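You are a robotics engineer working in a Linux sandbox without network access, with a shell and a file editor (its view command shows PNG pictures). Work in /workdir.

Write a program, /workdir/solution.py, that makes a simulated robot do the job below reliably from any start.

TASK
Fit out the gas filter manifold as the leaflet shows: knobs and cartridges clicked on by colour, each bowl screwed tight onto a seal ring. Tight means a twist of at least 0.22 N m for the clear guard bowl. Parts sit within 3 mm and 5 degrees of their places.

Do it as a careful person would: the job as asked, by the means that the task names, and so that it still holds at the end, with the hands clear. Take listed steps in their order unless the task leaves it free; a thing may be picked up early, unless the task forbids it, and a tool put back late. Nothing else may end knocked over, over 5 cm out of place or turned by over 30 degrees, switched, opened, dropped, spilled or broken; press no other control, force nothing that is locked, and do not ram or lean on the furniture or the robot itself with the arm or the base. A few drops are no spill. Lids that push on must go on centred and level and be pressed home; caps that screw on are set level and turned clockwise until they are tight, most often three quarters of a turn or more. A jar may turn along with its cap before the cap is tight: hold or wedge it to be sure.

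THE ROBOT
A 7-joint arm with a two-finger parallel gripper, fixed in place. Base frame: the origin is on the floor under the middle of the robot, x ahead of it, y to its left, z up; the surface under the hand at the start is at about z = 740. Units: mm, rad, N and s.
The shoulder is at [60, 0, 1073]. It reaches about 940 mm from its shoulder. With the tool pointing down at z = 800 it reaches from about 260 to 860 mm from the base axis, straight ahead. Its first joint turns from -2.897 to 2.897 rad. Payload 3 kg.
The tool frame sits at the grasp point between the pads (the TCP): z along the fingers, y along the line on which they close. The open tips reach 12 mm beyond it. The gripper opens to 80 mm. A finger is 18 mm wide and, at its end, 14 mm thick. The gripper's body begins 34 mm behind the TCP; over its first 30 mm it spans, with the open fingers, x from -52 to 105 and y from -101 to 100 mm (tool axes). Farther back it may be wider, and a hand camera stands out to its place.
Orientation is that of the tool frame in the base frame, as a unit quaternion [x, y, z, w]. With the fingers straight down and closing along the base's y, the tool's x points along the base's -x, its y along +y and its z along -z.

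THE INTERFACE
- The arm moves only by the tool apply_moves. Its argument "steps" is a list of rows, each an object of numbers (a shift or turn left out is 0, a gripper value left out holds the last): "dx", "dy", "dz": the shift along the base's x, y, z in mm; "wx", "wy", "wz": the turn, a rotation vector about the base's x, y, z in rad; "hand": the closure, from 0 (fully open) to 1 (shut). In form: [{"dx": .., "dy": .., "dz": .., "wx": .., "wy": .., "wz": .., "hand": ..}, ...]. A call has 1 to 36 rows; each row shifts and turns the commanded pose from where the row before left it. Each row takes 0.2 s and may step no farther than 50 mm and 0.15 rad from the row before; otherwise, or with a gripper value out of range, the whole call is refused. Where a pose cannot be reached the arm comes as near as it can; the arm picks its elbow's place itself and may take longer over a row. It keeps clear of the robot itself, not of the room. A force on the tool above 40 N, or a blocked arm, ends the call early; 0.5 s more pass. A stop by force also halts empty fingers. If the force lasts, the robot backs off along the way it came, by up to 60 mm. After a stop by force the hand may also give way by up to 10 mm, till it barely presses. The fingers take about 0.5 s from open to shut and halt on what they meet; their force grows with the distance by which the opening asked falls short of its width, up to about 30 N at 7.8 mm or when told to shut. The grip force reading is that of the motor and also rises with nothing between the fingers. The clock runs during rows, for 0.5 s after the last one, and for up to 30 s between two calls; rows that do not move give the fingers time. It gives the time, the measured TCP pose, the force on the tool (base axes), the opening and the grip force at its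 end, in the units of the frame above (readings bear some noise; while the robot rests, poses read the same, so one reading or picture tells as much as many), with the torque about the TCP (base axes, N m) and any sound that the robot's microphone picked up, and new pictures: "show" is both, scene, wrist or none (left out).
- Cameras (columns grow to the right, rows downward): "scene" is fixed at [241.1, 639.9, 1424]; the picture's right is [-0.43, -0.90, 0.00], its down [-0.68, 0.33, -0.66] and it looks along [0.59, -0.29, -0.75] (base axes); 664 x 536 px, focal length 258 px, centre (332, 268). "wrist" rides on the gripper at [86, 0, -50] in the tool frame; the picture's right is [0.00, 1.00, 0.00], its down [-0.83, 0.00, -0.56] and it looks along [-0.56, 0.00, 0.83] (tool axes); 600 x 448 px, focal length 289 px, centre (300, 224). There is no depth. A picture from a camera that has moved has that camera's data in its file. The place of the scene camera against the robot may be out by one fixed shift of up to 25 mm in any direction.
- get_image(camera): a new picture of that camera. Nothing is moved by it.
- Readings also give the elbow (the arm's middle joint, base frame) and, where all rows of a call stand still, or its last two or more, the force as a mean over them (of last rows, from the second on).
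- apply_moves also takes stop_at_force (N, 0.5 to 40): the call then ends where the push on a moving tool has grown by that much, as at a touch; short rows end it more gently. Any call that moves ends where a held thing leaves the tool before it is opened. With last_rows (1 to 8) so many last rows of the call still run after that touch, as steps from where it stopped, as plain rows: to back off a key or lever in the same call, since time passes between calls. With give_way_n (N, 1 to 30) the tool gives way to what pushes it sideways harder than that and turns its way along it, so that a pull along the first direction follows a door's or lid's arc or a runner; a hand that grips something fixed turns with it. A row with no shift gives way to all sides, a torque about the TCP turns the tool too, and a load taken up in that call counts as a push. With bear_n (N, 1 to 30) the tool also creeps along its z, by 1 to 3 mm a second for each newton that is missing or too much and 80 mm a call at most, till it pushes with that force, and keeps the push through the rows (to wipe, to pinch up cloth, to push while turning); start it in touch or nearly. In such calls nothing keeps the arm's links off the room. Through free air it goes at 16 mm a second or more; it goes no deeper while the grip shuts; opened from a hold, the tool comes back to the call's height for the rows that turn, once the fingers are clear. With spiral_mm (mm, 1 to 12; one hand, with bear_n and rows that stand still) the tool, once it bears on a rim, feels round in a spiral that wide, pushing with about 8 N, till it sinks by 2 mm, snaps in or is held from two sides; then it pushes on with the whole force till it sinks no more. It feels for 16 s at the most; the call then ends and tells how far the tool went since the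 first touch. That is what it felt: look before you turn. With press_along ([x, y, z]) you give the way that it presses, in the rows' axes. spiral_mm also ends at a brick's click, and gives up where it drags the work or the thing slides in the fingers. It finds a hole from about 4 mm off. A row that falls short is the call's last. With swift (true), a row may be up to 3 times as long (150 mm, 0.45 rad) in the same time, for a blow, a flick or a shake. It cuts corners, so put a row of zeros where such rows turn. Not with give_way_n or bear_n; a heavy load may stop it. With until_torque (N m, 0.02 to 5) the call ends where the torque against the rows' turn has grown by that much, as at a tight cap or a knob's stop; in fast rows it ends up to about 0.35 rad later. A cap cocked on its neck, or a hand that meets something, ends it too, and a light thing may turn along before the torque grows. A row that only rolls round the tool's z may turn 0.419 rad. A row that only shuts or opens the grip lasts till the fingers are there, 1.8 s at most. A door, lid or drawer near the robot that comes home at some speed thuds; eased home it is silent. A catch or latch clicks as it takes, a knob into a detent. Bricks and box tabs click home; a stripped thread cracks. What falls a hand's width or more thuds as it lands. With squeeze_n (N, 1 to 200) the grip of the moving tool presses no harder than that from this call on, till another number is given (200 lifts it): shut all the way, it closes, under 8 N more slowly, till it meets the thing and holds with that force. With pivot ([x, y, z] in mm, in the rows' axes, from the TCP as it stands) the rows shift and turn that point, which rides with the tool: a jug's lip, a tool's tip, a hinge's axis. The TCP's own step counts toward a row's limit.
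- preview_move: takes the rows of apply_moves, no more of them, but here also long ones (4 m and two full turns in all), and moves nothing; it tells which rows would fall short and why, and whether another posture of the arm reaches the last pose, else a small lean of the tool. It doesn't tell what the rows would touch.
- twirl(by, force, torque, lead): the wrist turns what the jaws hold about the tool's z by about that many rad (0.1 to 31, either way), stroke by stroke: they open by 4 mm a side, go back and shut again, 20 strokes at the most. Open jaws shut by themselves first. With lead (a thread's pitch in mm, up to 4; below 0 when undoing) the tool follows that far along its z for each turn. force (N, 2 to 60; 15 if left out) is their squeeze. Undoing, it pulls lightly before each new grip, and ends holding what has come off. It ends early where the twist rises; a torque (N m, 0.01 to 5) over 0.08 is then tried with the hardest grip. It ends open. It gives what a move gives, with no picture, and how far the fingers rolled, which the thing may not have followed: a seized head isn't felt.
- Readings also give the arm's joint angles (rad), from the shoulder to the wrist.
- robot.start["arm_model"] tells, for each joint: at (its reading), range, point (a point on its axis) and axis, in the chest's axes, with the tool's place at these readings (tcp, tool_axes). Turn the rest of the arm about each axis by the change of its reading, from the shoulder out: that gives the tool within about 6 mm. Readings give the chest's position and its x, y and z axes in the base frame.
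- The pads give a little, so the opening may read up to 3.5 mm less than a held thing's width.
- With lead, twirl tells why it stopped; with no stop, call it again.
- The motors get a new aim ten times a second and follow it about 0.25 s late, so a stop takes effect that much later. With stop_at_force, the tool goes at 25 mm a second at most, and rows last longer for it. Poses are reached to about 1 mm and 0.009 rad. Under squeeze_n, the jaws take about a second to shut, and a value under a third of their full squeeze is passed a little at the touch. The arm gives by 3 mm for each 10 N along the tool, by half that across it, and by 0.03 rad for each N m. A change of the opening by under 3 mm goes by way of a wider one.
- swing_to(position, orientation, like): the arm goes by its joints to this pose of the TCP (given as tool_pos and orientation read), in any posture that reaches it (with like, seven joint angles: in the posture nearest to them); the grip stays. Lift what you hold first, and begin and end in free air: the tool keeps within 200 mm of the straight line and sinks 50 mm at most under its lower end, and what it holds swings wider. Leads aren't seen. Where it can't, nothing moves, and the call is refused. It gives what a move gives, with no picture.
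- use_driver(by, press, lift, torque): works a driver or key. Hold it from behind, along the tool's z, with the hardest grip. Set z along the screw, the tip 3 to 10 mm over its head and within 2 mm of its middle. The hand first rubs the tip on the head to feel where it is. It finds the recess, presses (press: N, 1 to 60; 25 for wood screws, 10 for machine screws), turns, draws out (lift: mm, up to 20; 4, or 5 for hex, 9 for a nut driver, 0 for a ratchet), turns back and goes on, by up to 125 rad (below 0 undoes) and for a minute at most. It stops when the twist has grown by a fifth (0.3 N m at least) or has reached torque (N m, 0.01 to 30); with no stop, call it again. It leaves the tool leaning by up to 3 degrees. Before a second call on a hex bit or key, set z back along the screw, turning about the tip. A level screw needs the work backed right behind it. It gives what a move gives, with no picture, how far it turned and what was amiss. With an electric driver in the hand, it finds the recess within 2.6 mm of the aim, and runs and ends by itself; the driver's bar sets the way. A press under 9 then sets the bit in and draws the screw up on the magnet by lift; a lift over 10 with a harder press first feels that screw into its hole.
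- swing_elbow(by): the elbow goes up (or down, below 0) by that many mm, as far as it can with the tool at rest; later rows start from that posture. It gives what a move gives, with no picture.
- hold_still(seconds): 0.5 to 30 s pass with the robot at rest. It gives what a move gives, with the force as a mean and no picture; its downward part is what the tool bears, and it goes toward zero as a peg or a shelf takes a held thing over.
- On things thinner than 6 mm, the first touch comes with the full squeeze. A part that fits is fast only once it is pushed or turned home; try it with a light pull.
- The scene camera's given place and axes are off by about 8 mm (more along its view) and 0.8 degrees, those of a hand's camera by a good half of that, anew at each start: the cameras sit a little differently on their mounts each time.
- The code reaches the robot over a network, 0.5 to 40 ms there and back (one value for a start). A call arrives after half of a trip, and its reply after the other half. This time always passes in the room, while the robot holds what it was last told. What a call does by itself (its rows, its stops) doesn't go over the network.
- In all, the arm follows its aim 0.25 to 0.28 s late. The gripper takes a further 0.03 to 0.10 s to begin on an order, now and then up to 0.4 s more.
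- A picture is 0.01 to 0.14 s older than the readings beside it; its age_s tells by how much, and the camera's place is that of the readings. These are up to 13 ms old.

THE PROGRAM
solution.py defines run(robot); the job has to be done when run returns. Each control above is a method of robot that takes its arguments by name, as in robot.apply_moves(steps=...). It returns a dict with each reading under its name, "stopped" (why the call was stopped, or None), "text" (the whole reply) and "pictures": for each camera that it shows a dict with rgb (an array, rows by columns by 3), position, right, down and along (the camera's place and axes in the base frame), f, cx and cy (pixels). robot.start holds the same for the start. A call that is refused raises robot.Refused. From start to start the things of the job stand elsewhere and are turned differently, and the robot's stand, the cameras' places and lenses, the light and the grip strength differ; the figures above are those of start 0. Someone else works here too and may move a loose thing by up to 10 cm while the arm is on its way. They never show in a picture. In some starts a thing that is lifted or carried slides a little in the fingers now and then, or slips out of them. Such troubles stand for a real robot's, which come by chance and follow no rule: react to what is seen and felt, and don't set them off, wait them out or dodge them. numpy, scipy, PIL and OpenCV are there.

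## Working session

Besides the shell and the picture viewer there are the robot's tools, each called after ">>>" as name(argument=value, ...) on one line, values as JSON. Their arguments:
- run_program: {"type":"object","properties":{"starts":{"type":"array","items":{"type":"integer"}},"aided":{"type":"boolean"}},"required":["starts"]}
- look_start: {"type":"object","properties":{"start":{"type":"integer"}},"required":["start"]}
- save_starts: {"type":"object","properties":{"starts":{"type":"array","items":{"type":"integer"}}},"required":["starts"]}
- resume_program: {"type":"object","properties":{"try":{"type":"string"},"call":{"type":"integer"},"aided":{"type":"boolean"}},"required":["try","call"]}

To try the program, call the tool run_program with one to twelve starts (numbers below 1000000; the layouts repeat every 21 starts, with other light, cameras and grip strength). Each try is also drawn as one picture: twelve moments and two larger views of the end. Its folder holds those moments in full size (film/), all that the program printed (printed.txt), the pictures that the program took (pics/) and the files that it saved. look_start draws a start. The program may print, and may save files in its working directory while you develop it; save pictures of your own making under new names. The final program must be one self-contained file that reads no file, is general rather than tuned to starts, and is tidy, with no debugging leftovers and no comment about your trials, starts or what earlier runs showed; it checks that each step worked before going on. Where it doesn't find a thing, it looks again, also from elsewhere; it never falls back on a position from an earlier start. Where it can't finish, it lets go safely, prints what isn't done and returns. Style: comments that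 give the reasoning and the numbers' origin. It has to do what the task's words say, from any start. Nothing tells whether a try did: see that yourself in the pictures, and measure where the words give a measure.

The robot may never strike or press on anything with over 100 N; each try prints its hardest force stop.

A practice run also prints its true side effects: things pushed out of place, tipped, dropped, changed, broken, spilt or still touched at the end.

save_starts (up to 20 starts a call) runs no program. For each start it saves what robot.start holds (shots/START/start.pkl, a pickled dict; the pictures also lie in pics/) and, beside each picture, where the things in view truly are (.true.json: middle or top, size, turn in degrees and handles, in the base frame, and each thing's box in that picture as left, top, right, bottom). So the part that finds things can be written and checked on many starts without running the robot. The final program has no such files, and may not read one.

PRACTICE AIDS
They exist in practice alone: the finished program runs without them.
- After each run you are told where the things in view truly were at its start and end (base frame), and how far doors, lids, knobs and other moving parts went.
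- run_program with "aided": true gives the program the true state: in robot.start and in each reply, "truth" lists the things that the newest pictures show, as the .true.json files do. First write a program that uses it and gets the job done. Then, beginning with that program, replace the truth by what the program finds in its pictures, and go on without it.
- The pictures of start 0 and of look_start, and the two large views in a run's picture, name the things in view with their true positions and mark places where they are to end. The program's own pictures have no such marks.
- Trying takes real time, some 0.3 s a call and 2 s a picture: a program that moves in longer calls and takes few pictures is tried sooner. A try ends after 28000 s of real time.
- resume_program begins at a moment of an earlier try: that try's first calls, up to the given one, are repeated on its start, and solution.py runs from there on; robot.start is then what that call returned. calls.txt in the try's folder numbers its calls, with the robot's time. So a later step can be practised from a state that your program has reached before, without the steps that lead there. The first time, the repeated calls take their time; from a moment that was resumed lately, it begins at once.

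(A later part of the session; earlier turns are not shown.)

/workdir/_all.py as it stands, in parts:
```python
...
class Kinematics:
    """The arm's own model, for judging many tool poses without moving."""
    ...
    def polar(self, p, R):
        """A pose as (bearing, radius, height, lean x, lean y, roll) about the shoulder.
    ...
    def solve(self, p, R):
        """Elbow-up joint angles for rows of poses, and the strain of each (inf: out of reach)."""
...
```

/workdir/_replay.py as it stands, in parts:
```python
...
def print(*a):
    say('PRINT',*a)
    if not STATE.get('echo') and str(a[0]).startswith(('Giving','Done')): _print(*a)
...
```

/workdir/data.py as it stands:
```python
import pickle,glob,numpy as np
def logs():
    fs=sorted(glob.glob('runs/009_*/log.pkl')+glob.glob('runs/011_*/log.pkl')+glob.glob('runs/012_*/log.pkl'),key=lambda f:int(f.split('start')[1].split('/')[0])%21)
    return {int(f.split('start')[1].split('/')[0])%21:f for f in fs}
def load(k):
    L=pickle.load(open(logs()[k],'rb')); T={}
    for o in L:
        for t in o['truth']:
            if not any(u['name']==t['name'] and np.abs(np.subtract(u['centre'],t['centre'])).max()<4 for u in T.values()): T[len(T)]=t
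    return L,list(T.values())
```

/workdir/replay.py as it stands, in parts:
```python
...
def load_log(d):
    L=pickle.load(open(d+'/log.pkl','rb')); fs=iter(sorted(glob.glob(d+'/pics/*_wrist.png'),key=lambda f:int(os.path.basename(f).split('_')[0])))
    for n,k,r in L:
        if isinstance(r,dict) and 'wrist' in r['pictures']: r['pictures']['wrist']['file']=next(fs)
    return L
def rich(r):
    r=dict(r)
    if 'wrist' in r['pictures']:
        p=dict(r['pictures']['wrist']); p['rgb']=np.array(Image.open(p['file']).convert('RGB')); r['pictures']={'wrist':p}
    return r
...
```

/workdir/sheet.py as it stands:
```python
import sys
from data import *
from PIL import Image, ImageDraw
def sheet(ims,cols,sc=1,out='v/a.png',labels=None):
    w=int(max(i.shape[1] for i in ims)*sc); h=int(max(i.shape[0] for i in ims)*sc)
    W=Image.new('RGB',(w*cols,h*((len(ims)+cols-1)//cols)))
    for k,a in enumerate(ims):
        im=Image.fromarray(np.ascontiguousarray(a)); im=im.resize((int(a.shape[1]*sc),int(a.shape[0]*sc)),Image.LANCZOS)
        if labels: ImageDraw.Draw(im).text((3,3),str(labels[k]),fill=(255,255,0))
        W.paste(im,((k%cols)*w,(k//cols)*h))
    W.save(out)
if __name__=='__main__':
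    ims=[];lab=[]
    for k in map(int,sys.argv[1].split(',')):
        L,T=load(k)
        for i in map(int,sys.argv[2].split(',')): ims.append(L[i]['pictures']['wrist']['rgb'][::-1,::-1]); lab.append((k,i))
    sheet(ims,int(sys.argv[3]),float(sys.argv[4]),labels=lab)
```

```bash
cd /workdir; sed -n '/SEATED green knob/,$p' runs/029_start133/notes.txt | grep -v "INSPECT\|  like\|flip\|manifold moved\|swing" | cut -c1-150 | head -64
```

```text
[ 101    173] SEATED green knob
[ 101    173] HUNT [-134.0, -235.0, 15.0] ['orange knob']
[ 111    185]  found orange knob [-134.0, -235.0, 14.0] False missing 0
[ 111    185] PICK orange knob [-134.0, -235.0, 14.0] slant -45 [-8.5, 0.0, 17.5] R416 out-0.2 sd-0.0 roll0.1
[ 123    219]  gripped w 23.50 grip [-8.3, 0.0, 16.9]
[ 123    219] GOAL stand [-152.0, 92.0, 8.0] 0
[ 127    229]   held orange knob w 23.50 slide 0.00
[ 130    232]   held orange knob w 23.50 slide 0.00
[ 131    235] stop apply_moves stopped in row 12: the force on the tool changed by as much as was ask [0.0, -0.7, 0.8] z 757.80
[ 133    238] PICK orange knob [-153.0, 90.0, 8.0] slant 0 [0.0, 0.0, 15.0] R498 out0.0 sd0.0 roll-0.1
[ 146    261]  gripped w 23.70 grip [0.1, -0.0, 14.1]
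[ 146    261] GOAL seat [-36.0, 0.0, 40.0] 0
[ 149    267]   held orange knob w 23.70 slide 4.05 ASKEW [-3.6, -1.0, 4.0] 23
[ 149    267] PRINT Trying again: the orange knob has gone askew in the fingers.
[ 149    267] GOAL stand [-152.0, 92.0, 12.0] 17
[ 152    274]   held orange knob w 23.70 slide 0.00
[ 154    277]   held orange knob w 23.70 slide 0.00
[ 155    280] stop apply_moves stopped in row 11: the force on the tool changed by as much as was ask [-0.3, -1.0, 0.2] z 755.10
[ 170    299] PICK orange knob [-152.0, 93.0, 8.0] slant 0 [0.0, 0.0, 15.0] R500 out0.0 sd0.0 roll-0.1
[ 184    322]  gripped w 23.80 grip [0.2, 0.0, 14.4]
[ 184    322] GOAL seat [-36.0, -0.0, 40.0] 0
[ 187    328]   held orange knob w 23.80 slide 2.50
[ 189    331]   held orange knob w 23.80 slide 2.37 ASKEW [-6.4, -1.7, 2.4] 23
[ 189    331] PRINT Trying again: the orange knob has gone askew in the fingers.
[ 189    331] GOAL stand [-152.0, 93.0, 12.0] 17
[ 193    338]   held orange knob w 23.80 slide 0.00
[ 196    342]   held orange knob w 23.80 slide 0.00
[ 197    344] stop apply_moves stopped in row 9: the force on the tool changed by as much as was aske [-0.5, -1.4, -0.3] z 755.50
[ 212    363] PICK orange knob [-152.0, 92.0, 8.0] slant 0 [0.0, 0.0, 15.0] R499 out0.0 sd0.0 roll-0.1
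[ 224    385]  gripped w 24.10 grip [-0.6, 0.0, 15.4]
[ 224    385] GOAL seat [-36.0, 0.0, 40.0] 0
[ 227    391]   held orange knob w 24.10 slide 4.20 ASKEW [-3.0, -0.8, 4.2] 27
[ 227    391] PRINT Trying again: the orange knob has gone askew in the fingers.
[ 227    391] GOAL stand [-152.0, 22.0, 12.0] 17
[ 230    397]   held orange knob w 24.10 slide 0.00
[ 233    401]   held orange knob w 24.10 slide 0.00
[ 234    404] stop apply_moves stopped in row 11: the force on the tool changed by as much as was ask [-0.9, 0.3, -0.2] z 757.00
[ 249    422] PICK orange knob [-153.0, 22.0, 8.0] slant 0 [0.0, 0.0, 15.0] R460 out0.0 sd0.0 roll-0.0
[ 263    445]  gripped w 23.90 grip [0.7, 0.0, 14.9]
[ 263    445] GOAL seat [-36.0, 0.0, 40.0] 0
[ 266    452]   held orange knob w 23.90 slide 4.12 ASKEW [-3.3, -0.9, 4.1] 23
[ 266    452] PRINT Trying again: the orange knob has gone askew in the fingers.
[ 266    452] GOAL stand [-152.0, 92.0, 12.0] 17
[ 269    458]   held orange knob w 23.90 slide 0.00
[ 272    462]   held orange knob w 23.90 slide 0.00
[ 273    465] stop apply_moves stopped in row 11: the force on the tool changed by as much as was ask [0.0, 0.0, 0.9] z 755.90
[ 288    483] PICK orange knob [-151.0, 92.0, 8.0] slant 0 [0.0, 0.0, 15.0] R501 out0.0 sd0.0 roll-0.1
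[ 300    506]  gripped w 24.00 grip [0.1, 0.0, 14.9]
[ 300    506] GOAL seat [-36.0, -0.0, 40.0] 0
[ 303    512]   held orange knob w 24.00 slide 2.50
[ 305    514]   held orange knob w 24.00 slide 2.41 ASKEW [-6.2, -1.7, 2.4] 23
[ 305    514] PRINT Trying again: the orange knob has gone askew in the fingers.
[ 305    514] GOAL stand [-152.0, 92.0, 12.0] 17
[ 309    522]   held orange knob w 24.00 slide 0.00
[ 312    526]   held orange knob w 24.00 slide 0.00
[ 313    529] stop apply_moves stopped in row 12: the force on the tool changed by as much as was ask [-0.5, 0.4, 0.1] z 756.10
[ 331    551] PICK orange knob [-152.0, 92.0, 8.0] slant 0 [0.0, 0.0, 15.0] R500 out0.0 sd0.0 roll-0.1
[ 338    564] HUNT [-147.0, 95.0, 8.0] ['orange knob']
[ 351    579]  found orange knob [-176.0, 183.0, 8.0] True missing 0
[ 351    579] PRINT Trying again: the orange knob was not where it had been.
[ 363    597] PICK orange knob [-176.0, 183.0, 8.0] slant 0 [0.0, 0.0, 15.0] R542 out0.0 sd0.0 roll-0.0
[ 375    619]  gripped w 23.70 grip [-0.2, 0.0, 14.9]
[ 375    619] GOAL seat [-36.0, 0.0, 40.0] 0
[ 378    625]   held orange knob w 23.70 slide 4.19 ASKEW [-3.2, -0.8, 4.2] 30
```

```bash
cd /workdir && grep SURVEY runs/029_start158/notes.txt | cut -c1-200;  grep -v "INSPECT\|  like\|flip\|manifold moved\|swing" runs/029_start158/notes.txt | awk '/SEATED bowl/{c++} c>=2' | cut -c1-150 | head -16; grep PRINT runs/029_start158/notes.txt | cut -c14-100 | uniq -c
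```

```text
[  48     54] SURVEY 12 mount [2.3, 0.1, -8.2] [-1.3, 6.3, -3.3] ['blue knob:90', 'bowl:92']
[ 546   1218] SEATED bowl
[ 546   1218] HUNT [-7.0, 481.0, 23.0] ['bowl']
[ 547   1218] short row 3, 4, 5, 6, 7, 8, 9, 10, 11, 12, 13, 14, 15, 16, 17, 18, 19, 20, 21, 22, 23, 24, 25 (row 3: joint 7 at its end (1 is at the sh
[ 548   1218] short row 6, 7, 8, 9, 10, 11, 12, 13, 14, 15, 16, 17, 18, 19, 20, 21, 22, 23, 24, 25, 26, 27, 28, 29, 30, 31, 32, 33, 34 (row 6: joint 7
[ 549   1218] short row 3, 4, 5, 6, 7, 8, 9, 10, 11, 12, 13, 14, 15, 16, 17, 18, 19, 20, 21, 22, 23, 24, 25 (row 3: joint 7 at its end (1 is at the sh
[ 550   1218] short row 6, 7, 8, 9, 10, 11, 12, 13, 14, 15, 16, 17, 18, 19, 20, 21, 22, 23, 24, 25, 26, 27, 28, 29, 30, 31, 32, 33, 34 (row 6: joint 7
[ 550   1218] PRINT One view is left out: the arm finds no way there.
[ 551   1218] short row 3, 4, 5, 6, 7, 8, 9, 10, 11, 12, 13, 14, 15, 16, 17, 18, 19, 20, 21, 22, 23, 24, 25 (row 3: joint 7 at its end (1 is at the sh
[ 552   1218] short row 6, 7, 8, 9, 10, 11, 12, 13, 14, 15, 16, 17, 18, 19, 20, 21, 22, 23, 24, 25, 26, 27, 28, 29, 30, 31, 32, 33, 34, 35 (row 6: joi
[ 553   1218] short row 3, 4, 5, 6, 7, 8, 9, 10, 11, 12, 13, 14, 15, 16, 17, 18, 19, 20, 21, 22, 23, 24, 25 (row 3: joint 7 at its end (1 is at the sh
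[ 554   1218] short row 6, 7, 8, 9, 10, 11, 12, 13, 14, 15, 16, 17, 18, 19, 20, 21, 22, 23, 24, 25, 26, 27, 28, 29, 30, 31, 32, 33, 34, 35 (row 6: joi
[ 554   1218] PRINT One view is left out: the arm finds no way there.
[ 555   1218] short row 3, 4, 5, 6, 7, 8, 9, 10, 11, 12, 13, 14, 15, 16 (row 3: joint 7 at its end (1 is at the shoulder); short by 23.0 mm and 0.122 
[ 556   1218] short row 6, 7, 8, 9, 10, 11, 12, 13, 14, 15, 16, 17, 18, 19, 20, 21, 22, 23, 24, 25, 26 (row 6: joint 7 at its end (1 is at the shoulde
[ 557   1218] short row 3, 4, 5, 6, 7, 8, 9, 10, 11, 12, 13, 14, 15, 16 (row 3: joint 7 at its end (1 is at the shoulder); short by 23.0 mm and 0.122 
[ 558   1218] short row 6, 7, 8, 9, 10, 11, 12, 13, 14, 15, 16, 17, 18, 19, 20, 21, 22, 23, 24, 25, 26 (row 6: joint 7 at its end (1 is at the shoulde
      1  PRINT Trying again: the orange knob was not where it had been.
      1  PRINT Trying again: the blue knob is the other way round.
      1  PRINT Trying again: the arm was stopped on its way (stopped in row 24: the held thing 
      1  PRINT Trying again: the orange knob is not in the fingers.
     76  PRINT One view is left out: the arm finds no way there.
      1  PRINT Trying again: a bowl is not to be found.
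      4  PRINT One view is left out: the arm finds no way there.
      1  PRINT Trying again: the manifold cannot be seen from all sides.
      4  PRINT One view is left out: the arm finds no way there.
      1  PRINT Trying again: the manifold cannot be seen from all sides.
      4  PRINT One view is left out: the arm finds no way there.
      1  PRINT Trying again: the manifold cannot be seen from all sides.
      4  PRINT One view is left out: the arm finds no way there.
      1  PRINT Trying again: the manifold cannot be seen from all sides.
      4  PRINT One view is left out: the arm finds no way there.
      1  PRINT Trying again: the manifold cannot be seen from all sides.
      4  PRINT One view is left out: the arm finds no way there.
      1  PRINT Trying again: the manifold cannot be seen from all sides.
      4  PRINT One view is left out: the arm finds no way there.
      1  PRINT Trying again: the manifold cannot be seen from all sides.
      4  PRINT One view is left out: the arm finds no way there.
      1  PRINT Trying again: the manifold cannot be seen from all sides.
      4  PRINT One view is left out: the arm finds no way there.
      1  PRINT Trying again: the manifold cannot be seen from all sides.
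      4  PRINT One view is left out: the arm finds no way there.
      1  PRINT Trying again: the manifold cannot be seen from all sides.
      4  PRINT One view is left out: the arm finds no way there.
      1  PRINT Trying again: the manifold cannot be seen from all sides.
      4  PRINT One view is left out: the arm finds no way there.
      1  PRINT Trying again: the manifold cannot be seen from all sides.
      4  PRINT One view is left out: the arm finds no way there.
      1  PRINT Trying again: the manifold cannot be seen from all sides.
      4  PRINT One view is left out: the arm finds no way there.
      1  PRINT Trying again: the manifold cannot be seen from all sides.
      4  PRINT One view is left out: the arm finds no way there.
      1  PRINT Trying again: the manifold cannot be seen from all sides.
      4  PRINT One view is left out: the arm finds no way there.
      1  PRINT Trying again: the manifold cannot be seen from all sides.
      4  PRINT One view is left out: the arm finds no way there.
      1  PRINT Trying again: the manifold cannot be seen from all sides.
      4  PRINT One view is left out: the arm finds no way there.
      1  PRINT Trying again: the manifold cannot be seen from all sides.
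      4  PRINT One view is left out: the arm finds no way there.
      1  PRINT Trying again: the manifold cannot be seen from all sides.
      4  PRINT One view is left out: the arm finds no way there.
      1  PRINT Trying again: the manifold cannot be seen from all sides.
      1  PRINT Giving up: the tries at the bowls are used up.
      1  PRINT Not done: the bowl at the blue station.
```

```bash
cd /workdir && cat > t_158.py <<'EOF'
from lib import *
from replay import load_log, rich
L=load_log('runs/029_start158'); K=Kinematics(L[0][2]); print(K.low,K.high)
for n in range(536,548):
    name,k,r=L[n]
    if 'joint angles' in r:
        p=np.array(r['tool_pos']); R=Rotation.from_quat(r['orientation']).as_matrix()
        print(n,name,np.array(r['joint angles']),K.polar(p,R), K.solve(p[None],R[None])[0][0])
    else: print(n,name,r.get('text','')[:100],str(r.get('would fall short'))[-260:])
# joint 7 after every twirl in all logs
import glob
J=[]
for d in sorted(glob.glob('runs/02[2369]_*')):
    try: M=pickle.load(open(d+'/log.pkl','rb'))
    except FileNotFoundError: continue
    J+=[r['joint angles'][6] for n,k,r in M if n=='twirl' and isinstance(r,dict) and r['stopped']]
print(len(J),np.percentile(J,[0,2,10,50,90,98,100]))
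L=load_log('runs/029_start133')
ims=[rich(L[n][2])['pictures']['wrist']['rgb'][::-1,::-1][:300,150:450] for n in (149,152,187,189,227,266)]
cv2.imwrite('/tmp/l.png',cv2.resize(np.concatenate([np.concatenate(ims[i:i+3],1) for i in (0,3)])[...,::-1],None,fx=1.4,fy=1.4,interpolation=cv2.INTER_CUBIC))
EOF
python3 t_158.py
```

```text
[-2.86 -1.73 -2.86  0.1  -2.86 -0.58 -3.65] [2.86 1.73 2.86 3.04 2.86 3.12 2.08]
536 apply_moves [ 0.3   0.36 -0.02  2.05  0.01  0.73 -0.26] [  0.27 594.99 901.    -0.     0.     0.25] [ 0.27  0.36 -0.    2.05 -0.01  0.73 -0.25]
537 apply_moves [ 0.3   0.36 -0.02  2.05  0.01  0.73 -0.26] [  0.27 595.09 901.1   -0.     0.     0.25] [ 0.27  0.36 -0.    2.05 -0.01  0.73 -0.25]
538 apply_moves [ 0.3   0.38 -0.02  2.05  0.01  0.72 -0.26] [  0.27 595.09 894.8   -0.     0.     0.25] [ 0.27  0.38 -0.    2.05 -0.01  0.72 -0.25]
539 apply_moves [ 0.3   0.38 -0.02  2.05  0.01  0.72 -0.26] [  0.27 595.74 893.1   -0.     0.     0.25] [ 0.27  0.38 -0.    2.05 -0.01  0.71 -0.25]
540 apply_moves [ 0.29  0.4  -0.02  2.04  0.01  0.7  -0.26] [  0.27 596.62 885.7   -0.     0.     0.25] [ 0.27  0.4  -0.    2.04 -0.    0.7  -0.25]
541 apply_moves [ 0.29  0.4  -0.02  2.04  0.01  0.7  -0.26] [  0.27 596.62 885.7   -0.     0.     0.25] [ 0.27  0.4  -0.    2.04 -0.    0.7  -0.25]
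542 apply_moves [ 0.29  0.39 -0.02  2.04  0.01  0.71 -0.26] [  0.27 596.25 887.4   -0.     0.     0.25] [ 0.27  0.39 -0.    2.04 -0.    0.71 -0.25]
543 apply_moves [ 0.29  0.39 -0.02  2.04  0.01  0.7  -0.26] [  0.27 595.86 886.    -0.     0.     0.25] [ 0.27  0.39 -0.    2.05 -0.    0.7  -0.25]
544 twirl [ 0.82  0.48 -0.57  2.02  0.38  0.76  2.07] [  0.27 596.8  882.6    0.01   0.02  -2.33] [ 0.56  0.43 -0.3   2.03  0.19  0.73  1.96]
545 twirl [ 1.42  1.14 -1.36  1.96  1.23  1.23  1.94] [  0.27 595.86 880.8    0.    -0.     3.64] [ 0.18  0.4   0.1   2.05 -0.06  0.69 -3.53]
546 apply_moves [ 1.46  1.09 -1.45  1.95  1.16  1.3   1.96] [  0.27 594.59 930.4    0.    -0.     3.64] [ 0.19  0.31  0.09  2.04 -0.03  0.79 -3.53]
547 preview_move would fall short: row 3, 4, 5, 6, 7, 8, 9, 10, 11, 12, 13, 14, 15, 16, 17, 18, 19, 20, 21, 22, 23, 2 row 3, 4, 5, 6, 7, 8, 9, 10, 11, 12, 13, 14, 15, 16, 17, 18, 19, 20, 21, 22, 23, 24, 25 (row 3: joint 7 at its end (1 is at the shoulder); short by 15.0 mm and 0.105 rad; another posture of the arm reaches the last pose)
136 [-1.3  -1.17 -0.98 -0.69 -0.46  0.65  2.09]
```

View /tmp/l.png

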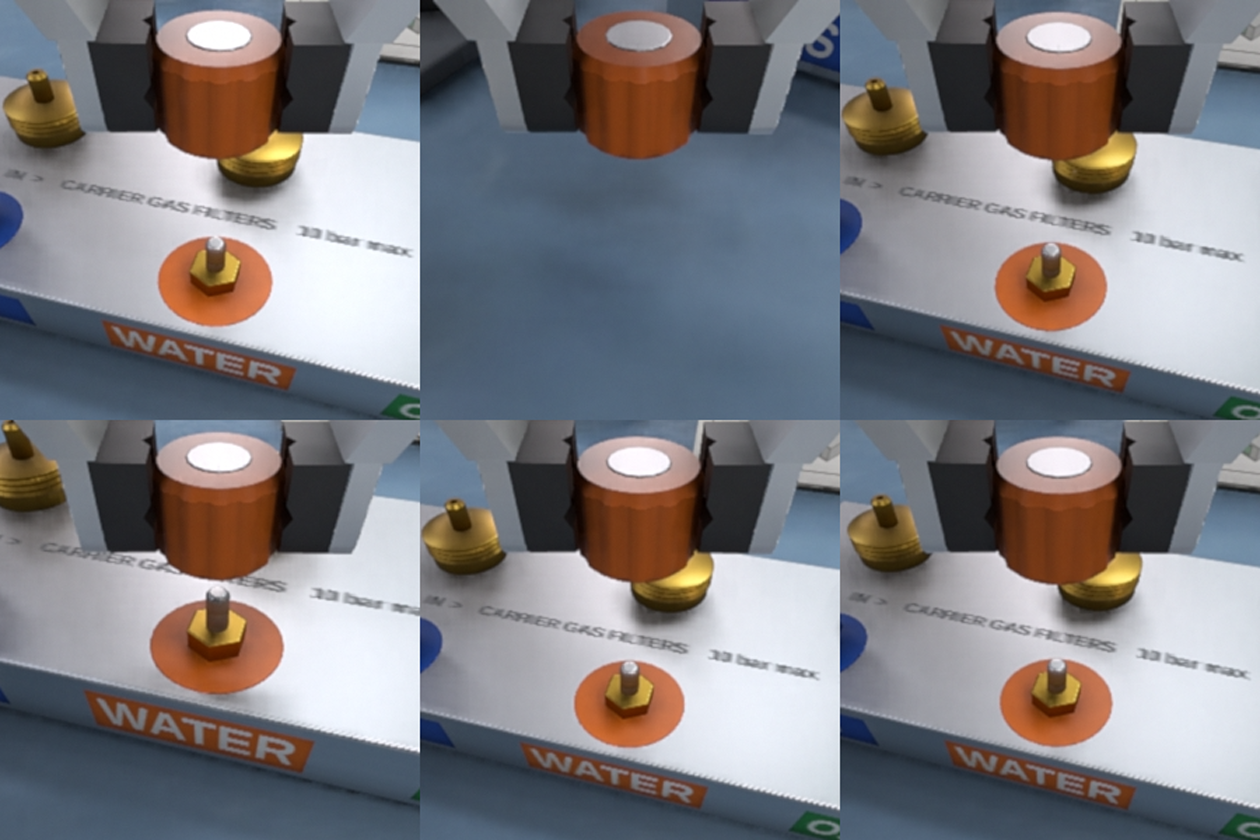

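```bash
cd /workdir && sed -n '/^def shade_maps/,/^class View/p' src/3_view.py; sed -n '/def contrast/,/def edges/p' src/3_view.py; sed -n '/^def likeness/,/^def climb/p' src/5_find.py; cat t_hold4.py | head -40; ls v/*held* 2>/dev/null; grep -h ASKEW runs/02[2369]_*/notes.txt | grep -v 029_start133 | cut -c14-100 | sort | uniq | head -40
```

```text
def shade_maps(rgb):
    """How much each pixel looks like each of SHADES, and how much like the bare table."""
    level = np.log(cv2.GaussianBlur(rgb, (0, 0), 0.6) + 8)
    red, blue, light = level[..., 0] - level[..., 1], level[..., 2] - level[..., 1], level.mean(2)
    # The blue table is the reference for colour cast and exposure. Against white
    # it reads 0.18 less red and 0.125 more blue than green, in log units.
    table = (red > -0.4) & (red < -0.05) & (blue - red > 0.12) & (np.abs(blue - 0.13) < 0.15) & (light > 4.3)
    if table.mean() > 0.03:
        red, blue = red - np.median(red[table]) - 0.18, blue - np.median(blue[table]) + 0.125
        light = light - np.median(light[table])
    else:
        light = light - np.median(light)
    green = ramp(-np.maximum(red, blue), 0.08, 0.35)
    orange = ramp(red, 0.25, 0.55)  # brass reads 0.22, the orange parts 0.6
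    navy = ramp(blue, 0.25, 0.5)
    brass = ramp(-blue, 0.25, 0.7) * (1 - orange) * (1 - green)
    # In bright light the red of an orange face is cut off, and only its lack of blue still tells.
    orange = np.maximum(orange, ramp(rgb[..., 0], 235, 250) * ramp(-blue, 0.1, 0.3))
    plain = (1 - ramp(np.maximum(np.abs(red), np.abs(blue)), 0.28, 0.45)) * (1 - orange)
    grey = plain * ramp(blue - red, 0.24, 0.12)
    # Relative to the table, the boards read -0.25 in light and black plastic -0.6 or less.
    white = plain * (np.clip(light + 0.8, 0, 1.3) / 0.3 + 0.7 * grey)
    black = plain * (np.clip(0.2 - light, 0, 1.4) / 0.35 + 0.7 * grey)
    maps = np.stack([1.5 * green, 1.5 * orange, 1.5 * navy, 1.5 * brass, white, black, 1.2 * grey])
    bare = plain * ramp(blue - red, 0.15, 0.23) * (light > -0.8)
    return (maps * FULL).astype(np.uint8), (bare * 255).astype(np.uint8)


class View:
    def contrast(self, points, normals, shades, reach):
        """How clearly each outline point parts its shade from the surroundings, and which are in sight."""
        inner = self.pixels(points - 2 * normals)  # no deeper, since some rims are 4 mm thin
        outer = self.pixels(points + reach * normals)
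        step = self.maps[(shades, *inner)].astype(np.float32) - self.maps[(shades, *outer)] * normals.any(-1)
        return np.clip(step / FULL, -0.3, 1), self.open[inner] & self.open[outer]

    def edges(self, points, normals, shades, reach):
def likeness(shape, p, R, views, reach, others=()):
    """Mean edge contrast of rows of poses: near 1 for a plain sight of the thing, 0 for none."""
    total, seen, usual = np.zeros(len(p)), np.zeros(len(p)), shape.usual(R)
    for view in views:
        points, normals, shown = shape.outline(p, R, view.eye)
        contrast, in_sight = view.contrast(points, normals, shape.shades, reach)
        for other in others:
            in_sight = in_sight & ~other.hides(points[0], view.eye)
        # A mark that the pose turns away counts 0.4: less than one found, more than one missed.
        total += np.sum(((contrast - 0.4) * shown + 0.4 * usual) * in_sight, 1)
        seen += np.sum(usual * in_sight, 1)
    return total / np.maximum(seen, 0.5 * len(views) * usual.sum(1))  # a glimpse of a corner proves little


def seeds(views, shade, plan, heights, size, floor, hollow=False):
    """Middles of blobs (or level hoops) of that size above the floor that show the shade from all sides; best first."""
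    # Black begins above the boards' grey; the colours are full at 1.5.
    low, high = (2.2, 3.2) if shade == "black" else (0.1, 1.0)
    total, count = np.zeros((2, len(heights), plan.size, plan.size), np.float32)
    for view in views:
        image = np.float32(np.dstack([ramp(view.maps[SHADES.index(shade)] / FULL, low, high) * view.open, view.open]))
        for layer, height in enumerate(heights):
            laid = view.on_plane(image, plan, height)
            total[layer] += laid[..., 0]
            count[layer] += laid[..., 1]
    agreed = (total / np.maximum(count, min(3, len(views)))) ** 2 * (heights[:, None, None] > floor)
    if hollow:
        inward = size / 2 - norm(np.indices((13, 13)).T - 6) * plan.cell
        rim, hole = np.abs(inward) < 0.7 * plan.cell, inward > 1.5 * plan.cell
        blobs = ndimage.convolve(ndimage.gaussian_filter1d(agreed, 0.7, 0), [rim / rim.sum() - hole / hole.sum()])
    else:
        blur = size / plan.cell / 4
        borders = ("constant" if len(heights) > 1 else "nearest", "nearest", "nearest")
        blobs = ndimage.gaussian_filter(agreed, blur, mode=borders)
        blobs -= ndimage.gaussian_filter(blobs, (0, 3 * blur, 3 * blur))
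    cells = np.argwhere((blobs == ndimage.maximum_filter(blobs, 5)) & (blobs > 0.02))
    cells = cells[np.argsort(-blobs[tuple(cells.T)])]
    return np.c_[plan.points(cells[:, 1:]), heights[cells[:, 0]]]


def climb(score, p, R, pivot, spread, random):
from lib import *
from replay import rich
D=pickle.load(open('v/held.pkl','rb')); part,of=int(sys.argv[1]),int(sys.argv[2])
runs=sorted({o['run'] for o in D})[part::of]; t0=time.time(); n=0
for o in D:
    if o['run'] not in runs or o['k']>2: continue
    A=FakeArm(o['r']); v=mkview(rich(o['r']),o['mount']); shape=MK[o['kind']](o['colour'])
    if o['k']==1: g=Thing(shape,o['gp'].copy(),turn([0,o['slant'],0])@DOWN)
    m0=A.p+A.R@g.middle; a0=g.axis
    askew=search_hold(g,A,v); m1=A.p+A.R@g.middle; n+=1
    if askew or abs((m1-m0)[2]-o['old'])>1.1:
        t=min(o['truth'],key=lambda t:norm(m0-t['centre'])) if o['truth'] else None
        print(o['run'].replace('start',''),o['n'],o['kind'],(o['goal'] or '')[:4],'ASKEW' if askew else '','old',o['old'],'new',(m1-m0).round(1),'sw',np.degrees(angle_between(a0,g.axis)).round(),
          *(('err',(m1-t['centre']).round(1),'tilt',np.degrees(np.arccos((A.R@g.axis)[2])).round(),t['tilt']) if t else ()))
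print(n,(time.time()-t0)/n)
v/held.pkl
v/held_022_start106.pkl
   held bowl w 39.40 slide -13.72 ASKEW [12.0, 11.7, -13.7] 16
   held orange knob w 23.30 slide -0.69 ASKEW [-0.8, 1.3, -0.7] 10
   held orange knob w 23.40 slide 4.04 ASKEW [-5.5, -1.5, 4.0] 17
   held orange knob w 23.60 slide 2.58 ASKEW [0.6, 0.1, 2.6] 17
   held orange knob w 23.70 slide -1.89 ASKEW [2.1, 1.2, -1.9] 7
   held orange knob w 23.70 slide 4.05 ASKEW [-3.6, -1.0, 4.0] 23
   held orange knob w 23.70 slide 4.19 ASKEW [-3.2, -0.8, 4.2] 30
   held orange knob w 23.80 slide 2.37 ASKEW [-6.4, -1.7, 2.4] 23
   held orange knob w 23.90 slide 4.12 ASKEW [-3.3, -0.9, 4.1] 23
   held orange knob w 24.00 slide 2.41 ASKEW [-6.2, -1.7, 2.4] 23
   held orange knob w 24.10 slide 4.20 ASKEW [-3.0, -0.8, 4.2] 27
   held ring w 40.50 slide 1.16 ASKEW [-2.3, 2.3, 1.2] 23
   held ring w 40.70 slide 1.08 ASKEW [0.7, 2.5, 1.1] 17
   held ring w 42.00 slide -4.94 ASKEW [1.5, 0.4, -4.9] 13
```

```bash
cd /workdir && ls && wc -l src/* && cat build.sh && cat src/1_base.py
```

```text
__pycache__
_all.py
_replay.py
_replay2.py
base0.py
base1.py
both.sh
build.sh
cal.pkl
cal0.py
cal1.pkl
calls.py
col.py
crop2.py
crops.py
data.py
dev_spy.py
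dev_survey.py
ed.py
held.py
insp.py
lay.py
lib.py
m2.py
mk_held.py
mk_hunts.py
mk_hunts2.py
mk_samples.py
mk_scenes.py
mont.py
ov0.py
ov1.py
ov2.py
ov3.py
pics
replay.py
replay2.py
runs
sheet.py
shots
show_truth.py
snap.py
solution.py
src
start0
sub.py
t1.py
t_106.py
t_108.py
t_113.py
t_133.py
t_133b.py
t_133c.py
t_158.py
t_cal.py
t_carry.py
t_cover.py
t_cover_plot.py
t_dim.py
t_drops.py
t_flip.py
t_ghost.py
t_ghost2.py
t_ghost3.py
t_ground.py
t_h2.py
t_held.py
t_hold.py
t_hold2.py
t_hold3.py
t_hold4.py
t_insp.py
t_insp2.py
t_insp3.py
t_insp4.py
t_insp5.py
t_insp6.py
t_insp7.py
t_inv.py
t_k48.py
t_like.py
t_map.py
t_moved.py
t_p2.py
t_parts.py
t_plan.py
t_relax.py
t_rep.py
t_ring.py
t_row.py
t_seat.py
t_seed.py
t_show.py
t_slide.py
t_tp.py
t_v.py
t_w.py
t_x.py
v
x_cramp.py
x_ends.py
x_hang.py
x_ring.py
x_tight.py
   73 src/1_base.py
  192 src/2_arm.py
  149 src/3_view.py
  218 src/4_shapes.py
  175 src/5_find.py
  195 src/6_scene.py
  236 src/7_hand.py
  473 src/8_job.py
 1711 total
#!/bin/bash
cd /workdir; cat src/[0-9]*.py "$@" > solution.py; python3 -m py_compile solution.py
"""Fits out the gas filter manifold in the leaflet's order: knobs, seal rings, cartridges, bowls.

The hand camera calibrates itself on the manifold and finds each part by its outline. A part that
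stands goes straight to its seat; one that lies is first stood up on the table. Each step is checked
by sight, force or sound, and a part that is not where it should be is looked for again.

Units are mm, rad and N. A pose is a position p with a rotation matrix R, in the base frame.
"""

import cv2
import numpy as np
from scipy import ndimage
from scipy.linalg import block_diag
from scipy.spatial.transform import Rotation

UP = np.array([0.0, 0.0, 1.0])
DOWN = np.diag([-1.0, 1.0, -1.0])  # fingers down, hand camera on the robot's side
TABLE = 740.0                      # the table top, as the task gives it


class Trouble(Exception):
    """A step did not work; the caller looks again or gives the step up."""


def norm(v):
    return np.linalg.norm(v, axis=-1)


def unit(v):
    v = np.asarray(v, float)
    return v / np.maximum(norm(v), 1e-9)[..., None]


def turn(rotvec):
    return Rotation.from_rotvec(rotvec).as_matrix()


def rotvec(matrix):
    return Rotation.from_matrix(matrix).as_rotvec()


def yawed(angle):
    return turn(np.multiply.outer(angle, UP))


def angle_between(a, b):
    return np.arctan2(norm(np.cross(a, b)), np.sum(a * b, -1))


def swing(a, b):
    """Rotation vector of the shortest turn from direction a to direction b."""
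    return unit(np.cross(a, b)) * angle_between(a, b)[..., None]


def frame_along(axes):
    """Frames with these z axes and a level y axis."""
    y = yawed(np.arctan2(axes[..., 1], axes[..., 0]))[..., 1]
    return np.stack([np.cross(y, axes), y, axes], -1)


def ramp(x, low, high):
    return np.clip((x - low) / (high - low), 0, 1)


def grid(*axes):
    return np.stack(np.meshgrid(*axes, indexing="ij"), -1).reshape(-1, len(axes))


def span(low, high, step):
    """Even steps from low to high, both included, none longer than step."""
    return np.linspace(low, high, int(np.ceil((high - low) / step)) + 1)
```

```bash
cd /workdir && cat src/7_hand.py
```

```text
# ---------------------------------------------------------------------------
# Choosing grips and places that keep the hand clear
# ---------------------------------------------------------------------------

GAP = 6.5     # between an open finger and the part: twice what eye and arm may be out together
HOVER = 110   # from this far above its goal the camera has the goal in the middle of the picture
CRUISE = TABLE + 160  # over the tallest thing that may have been moved: a bowl on the manifold, at 149
FINE_SPINS = yawed(np.arange(48) * np.pi / 24)
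SPINS = FINE_SPINS[::2]

# Where the pads take a part, the best first: heights along its axis, and how far beyond
# the TCP that point lies. The tips end 12.3 beyond it, so 11.7 picks a ring off the table.
HOLDS = {"knob": ((8.5, 12, 5), (6.5, 9)), "ring": ((2,), (8.3, 9.5, 11.7)),
         "cartridge": ((82, 47, 20), (3, 7)), "bowl": ((108, 60, 30), (2, 6))}


def box_skin(low, high, step):
    points = grid(*(span(a, b, step) for a, b in zip(low, high)))
    return points[((points == low) | (points == high)).any(1)]


# Palm, its back, a plug, the camera with its bracket and the last link, as the
# scene camera shows them. Each is taken 4 mm larger, since it swings wider than the tips.
BODY = np.concatenate([box_skin(np.subtract(low, 4), np.add(high, 4), 11) for low, high in (
    ((-24, -102, -50), (24, 102, -34)), ((-32, -104, -100), (32, 104, -50)), ((-53, -22, -70), (-20, 22, -43)),
    ((70, -20, -90), (97, 20, -45)), ((25, -20, -90), (114, 20, -55)), ((-50, -95, -170), (50, 50, -100)))])
WRIST = 50 * unit(box_skin((-1, -1, -1), (1, 1, 1), 0.7))


def hand_skin(opening):
    return np.concatenate([BODY, *(box_skin(low, high, 4) for low, high in finger_boxes(opening))])


def opening_for(shape):
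    return 2 * (shape.radius + GAP)


def grips_for(shape, cramped=False):
    """The ways to hold a part, as its poses in the tool frame, with a cost for each.

    The pads close square to the axis; the fingers may lie at any slant to it. The steps are finer
    about 50 degrees: those slants alone both lift a lying part off the table and stand it up.
    In a cramped place any hold along the part will do, up to 3 mm from the tips' ends, and as
    far out of square as the gap lets it lie between them; the pads turn a long part as they close.
    """
    grips, costs, slants = [], [], np.radians([*range(-165, 181, 15), -52.5, 52.5])
    heights, depths = HOLDS[shape.kind]
    holds = grid(slants, [0], heights, depths)
    if cramped and shape.kind != "ring":
        holds = grid(slants, [0, -0.35, 0.35], span(7, shape.length - 7, 20), [*depths, 9.5])
    if cramped and shape.kind == "knob":  # short enough to be taken by its ends, should it lie along a wall
        holds = np.r_[holds, grid([0], [-np.pi / 2, np.pi / 2], [shape.length / 2], depths)]
    for slant, skew, height, depth in holds:
        R = turn([0, slant, 0]) @ DOWN @ turn([skew, 0, 0])
        grip = Thing(shape, depth * UP - height * R[:, 2], R)
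        if not grip.covers(BODY, 0).any() and (shape.kind != "ring" or abs(slant) < 0.3):
            lever = abs(height - shape.length / 2) * abs(np.sin(slant))  # lets the weight twist it in the pads
            grips.append(grip)
            costs.append(lever / 80 + 0.1 * (depth - depths[0]) + 0.1 * (height != heights[0]) + abs(skew))
    return grips, np.array(costs)


def by_ends(grip):
    return abs(grip.axis[1]) > 0.9


class Planner:
    """Judges hand poses against a height map of everything but the part being handled.

    The hand always comes and goes straight up, so a pose that is clear has a clear way too.
    For a part in a cramped place it tries more and worse poses, and leaves the wrist less room.
    """

    def __init__(self, scene, model, part=None, cramped=False):
        self.scene, self.model, self.plan, self.part, self.cramped = scene, model, scene.plan, part, cramped
        self.heights = np.maximum(scene.relief([scene.manifold, *scene.boards, *scene.others(part)]), scene.heaps)
        # Sideways room: 2 mm is needed and 6 is welcome; 14 is kept while carrying, and 30 in fast moves.
        self.widened = {room: cv2.dilate(self.heights, self.plan.disc(room)) for room in (2, 6, 14, 30)}

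    def depths(self, skin, p, R, room):
        """How deep each point of a skin lies in the widened map, for rows of poses."""
        points = p[:, None] + skin @ R.transpose(0, 2, 1)
        return self.widened[room][self.plan.cells(points)] - points[..., 2]

    def wrist_depth(self, q):
        joints = self.model.forward(q)[0]
        balls = np.stack([(joints[:, 3] + 2 * joints[:, 5]) / 3, joints[:, 5], joints[:, 6]], 1)
        points = (balls[:, :, None] + WRIST).reshape(len(q), -1, 3)
        return (self.widened[30][self.plan.cells(points)] - points[..., 2]).max(1) + (3 if self.cramped else 25)

    def profile(self, corners, skin, room, floor=TABLE):
        """The path through corners in polar form, raised in one hump till the skin has that room all round."""
        path = np.concatenate([np.linspace(a, b, 60) for a, b in zip(corners, corners[1:])])
        p, R = self.model.pose(path)
        rise = np.max([self.depths(skin, p, R, room).max(1) + room, self.wrist_depth(self.model.solve(p, R)[0]),
                       floor - p[:, 2] - (R[:, 2] @ skin.T).min(1)], 0)
        z = ndimage.maximum_filter1d(p[:, 2] + np.maximum(rise, 0), 5, mode="nearest")
        path[:, 2] = np.minimum(np.maximum.accumulate(z), np.maximum.accumulate(z[::-1])[::-1])
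        return path

    def ways(self, start, goal, skin):
        """Yields paths, the best first; with the arm drawn in only where it does not reach the direct one.

        An empty hand cruises high if it can. A part is carried low, round its neighbours
        rather than over them, so that it would neither fall far nor off the table.
        """
        first, last = self.model.polar(*start), self.model.polar(*goal)
        drawn_in = [[end[0], 500, max(end[2], TABLE + 200), 0, 0, end[5]] for end in (first, last)]
        if self.part:
            asides = start[0] + 120 * SPINS[::2, 0]  # a little over half the palm's width
            asides = asides[distance_to(~self.scene.table, self.plan)[self.plan.cells(asides)] > 100]
            routes = [(first, last)] + [(first, self.model.polar(p, start[1]), last) for p in asides]
            yield from sorted((self.profile(route, skin, 14) for route in routes), key=self.carrying_cost)[:4]
        for floor in (TABLE,) if self.part else (CRUISE, TABLE):
            for route in ((first, last), (first, *drawn_in, last)):
                yield self.profile(route, skin, 30, floor)

    def carrying_cost(self, path):
        """The mean height, with 25 mm of way counted as one more, and a strained arm as many."""
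        p, R = self.model.pose(path)
        strain = np.minimum(self.model.solve(p[::6], R[::6])[1], 3)
        return p[:, 2].mean() + norm(np.diff(p[:, :2], axis=0)).sum() / 25 + 30 * strain.max()

    def judge(self, p, R, drop):
        """Cost of rows of hand poses. drop: how far above its pose the fingers may be stopped."""
        skin = hand_skin(opening_for(self.part.shape))
        sunk = self.depths(skin, p, R, 2).max(1)
        cost, free = np.full(len(p), np.inf), sunk < drop
        if free.any():
            p, R = p[free], R[free]
            q, strain = self.model.solve(p, R)
            crowded = sum(np.sqrt(np.sum(self.depths(skin, p, R, room) > 3, 1)) for room in (6, 14))
            cost[free] = (strain + self.model.solve(p + HOVER * UP, R)[1] + np.where(self.wrist_depth(q) > 0, np.inf, 0)
                          + crowded / 10 + 0.1 * np.maximum(sunk[free] + 2 - max(drop, 0), 0)
                          + 2 * (1 + R[:, 2, 2]) + 3 * np.abs(R[:, 2, 1]) + 0.1 * np.abs(q[:, 6]))
            for failed_p, failed_R in self.scene.failures:
                cost[free] += 2 * ((norm(p - failed_p) < 15) & (norm(rotvec(R @ failed_R.T)) < 0.4))
        return cost

    def reach(self, grips, p, R, drop):
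        """For each grip (rows) and each pose of the part (columns): the least cost, and the tool's axes for it."""
        grip_p, grip_R = np.array([grip.p for grip in grips]), np.array([grip.R.T for grip in grips])
        # At 1 rad of lean the palm has come lower than the tips. The pads close within 15 degrees
        # of level, or at worst 30, where the lower finger meets the table beside a lying part.
        spins, bank = (FINE_SPINS, 0.51) if self.cramped else (SPINS, 0.27)
        tool_R = (R[:, None] @ spins) @ grip_R[:, None, None]
        tool_p = p[:, None] - np.einsum("gksij,gj->gksi", tool_R, grip_p)
        tried = np.argwhere((tool_R[..., 2, 2] < -np.cos(1.0)) & (np.abs(tool_R[..., 2, 1]) < bank))
        cost = np.full(tool_p.shape[:3], np.inf)
        for first in range(0, len(tried), 400):
            some = tuple(tried[first:first + 400].T)
            cost[some] = self.judge(tool_p[some], tool_R[some], drop)
        best = cost.argmin(2)[..., None, None, None]
        return cost.min(2), np.take_along_axis(tool_R, best, 2)[:, :, 0]

    def spots(self):
        """Up to three roomy places on the bare table, half way out, where the arm is nimblest."""
        room = distance_to((self.heights > TABLE) | ~self.scene.bare, self.plan)
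        points = self.plan.points(np.indices(room.shape).transpose(1, 2, 0))
        radius = norm(points - self.model.shoulder[:2])
        merit = np.minimum(room, 110) - 0.25 * np.abs(radius - 500) - 0.12 * norm(points - self.scene.manifold.p[:2])
        merit[(room < self.part.shape.length / 2 + 25) | (radius > 700)] = -np.inf
        spots = []
        while len(spots) < 3 and np.isfinite(merit.max()):
            spots.append(np.r_[points[np.unravel_index(merit.argmax(), merit.shape)], TABLE])
            merit[norm(points - spots[-1][:2]) < 70] = -np.inf
        return np.reshape(spots, (-1, 3))

    def rests(self, spots, tilt):
        """Poses of the part on the spots, tipped by that angle toward each of twelve sides."""
        shape = self.part.shape
        axes = np.tile(SPINS[::2 if tilt else 24] @ [np.sin(tilt), 0, np.cos(tilt)], (len(spots), 1))
        p = np.repeat(spots, 12 if tilt else 1, 0) - shape.length / 2 * axes
        p[:, 2] += TABLE - lowest(shape, p, axes)
        return p, frame_along(axes)

    def stands(self, grips, spots):
        """Poses, costs and tool axes for standing the part up. A knob is so squat that it may be let go tipped."""
        tilts = (0, 0.3, 0.55) if self.part.shape.kind == "knob" else (0,)
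        p, R = map(np.concatenate, zip(*(self.rests(spots, tilt) for tilt in tilts)))
        cost, tool = self.reach(grips, p, R, 5)
        return p, R, cost + 4 * angle_between(R[:, :, 2], UP), tool

    def goals(self, grips, seat):
        """Yields where the part can go, the best first: a name, its poses, and costs and tool axes by grip."""
        if seat:
            cost, tool = self.reach(grips, seat.p[None], seat.R[None], 3)
            slant = np.array([[angle_between(grip.axis, -UP)] for grip in grips])
            yield "seat", seat.p[None], seat.R[None], cost + 4 * slant, tool
        spots = self.spots()
        yield "stand", *self.stands(grips, spots)
        if self.part.shape.kind == "ring":
            return
        # Last, it is laid so that the next grip can stand it up. From head down the hand may not turn
        # it all the way, and lets it go 0.3 rad short, to fall flat; or first takes it to where there is room.
        flat = self.rests(spots, np.pi / 2)
        next_grips = [grip for grip in grips_for(self.part.shape)[0] if angle_between(grip.axis, -UP) < 1.4]
        onward = self.stands(next_grips, spots[:1])[2].min(1, initial=np.inf, keepdims=True)
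        onward = (self.reach(next_grips, *flat, -0.8)[0] + onward).min(0)
        for poses in (flat, self.rests(spots, np.pi / 2 + 0.3), self.rests(spots, np.pi)):
            cost, tool = self.reach(grips, *poses, 3)
            yield "lay", *poses, cost + onward, tool

    def choose_grip(self, seat):
        """The grip and the tool's axes that bring the part furthest toward its seat, or None."""
        part = self.part
        grips, costs = grips_for(part.shape, self.cramped)
        cost, tool = self.reach(grips, part.p[None], frame_along(part.axis)[None], -0.8)
        costs, possible = costs + cost[:, 0], np.flatnonzero(np.isfinite(cost[:, 0]))
        if not len(possible):
            return None
        if self.cramped:  # any free spot is a gain
            return grips[costs.argmin()], tool[costs.argmin(), 0]
        for *_, onward, _ in self.goals([grips[k] for k in possible], seat if part.standing else None):
            total = costs[possible] + onward.min(1, initial=np.inf)
            if np.isfinite(total.min()):
                best = possible[total.argmin()]
                return grips[best], tool[best, 0]
        return None

    def choose_goal(self, grip, seat):
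        """For the grip as it is: the goal's name, the part's pose there and the tool's axes."""
        for name, p, R, cost, tool in self.goals([grip], seat):
            if np.isfinite(cost).any():
                best = cost[0].argmin()
                return name, Thing(grip.shape, p[best], R[best]), tool[0, best]
        # No way of resting suits this hold: with the fingers straight down, the part is let go as it hangs.
        spots = self.spots() + (max(grip.skin(4)[:, 2].max(), TIPS) + 1) * UP
        p, R = np.repeat(spots, len(SPINS), 0), np.tile(SPINS @ DOWN, (len(spots), 1, 1))
        cost = self.judge(p, R, 0)
        if not np.isfinite(cost).any():
            raise Trouble(f"there is no place to put the {self.part}")
        p, R = p[cost.argmin()], R[cost.argmin()]
        return "lay", Thing(grip.shape, p + R @ grip.p, R @ grip.R), R
```

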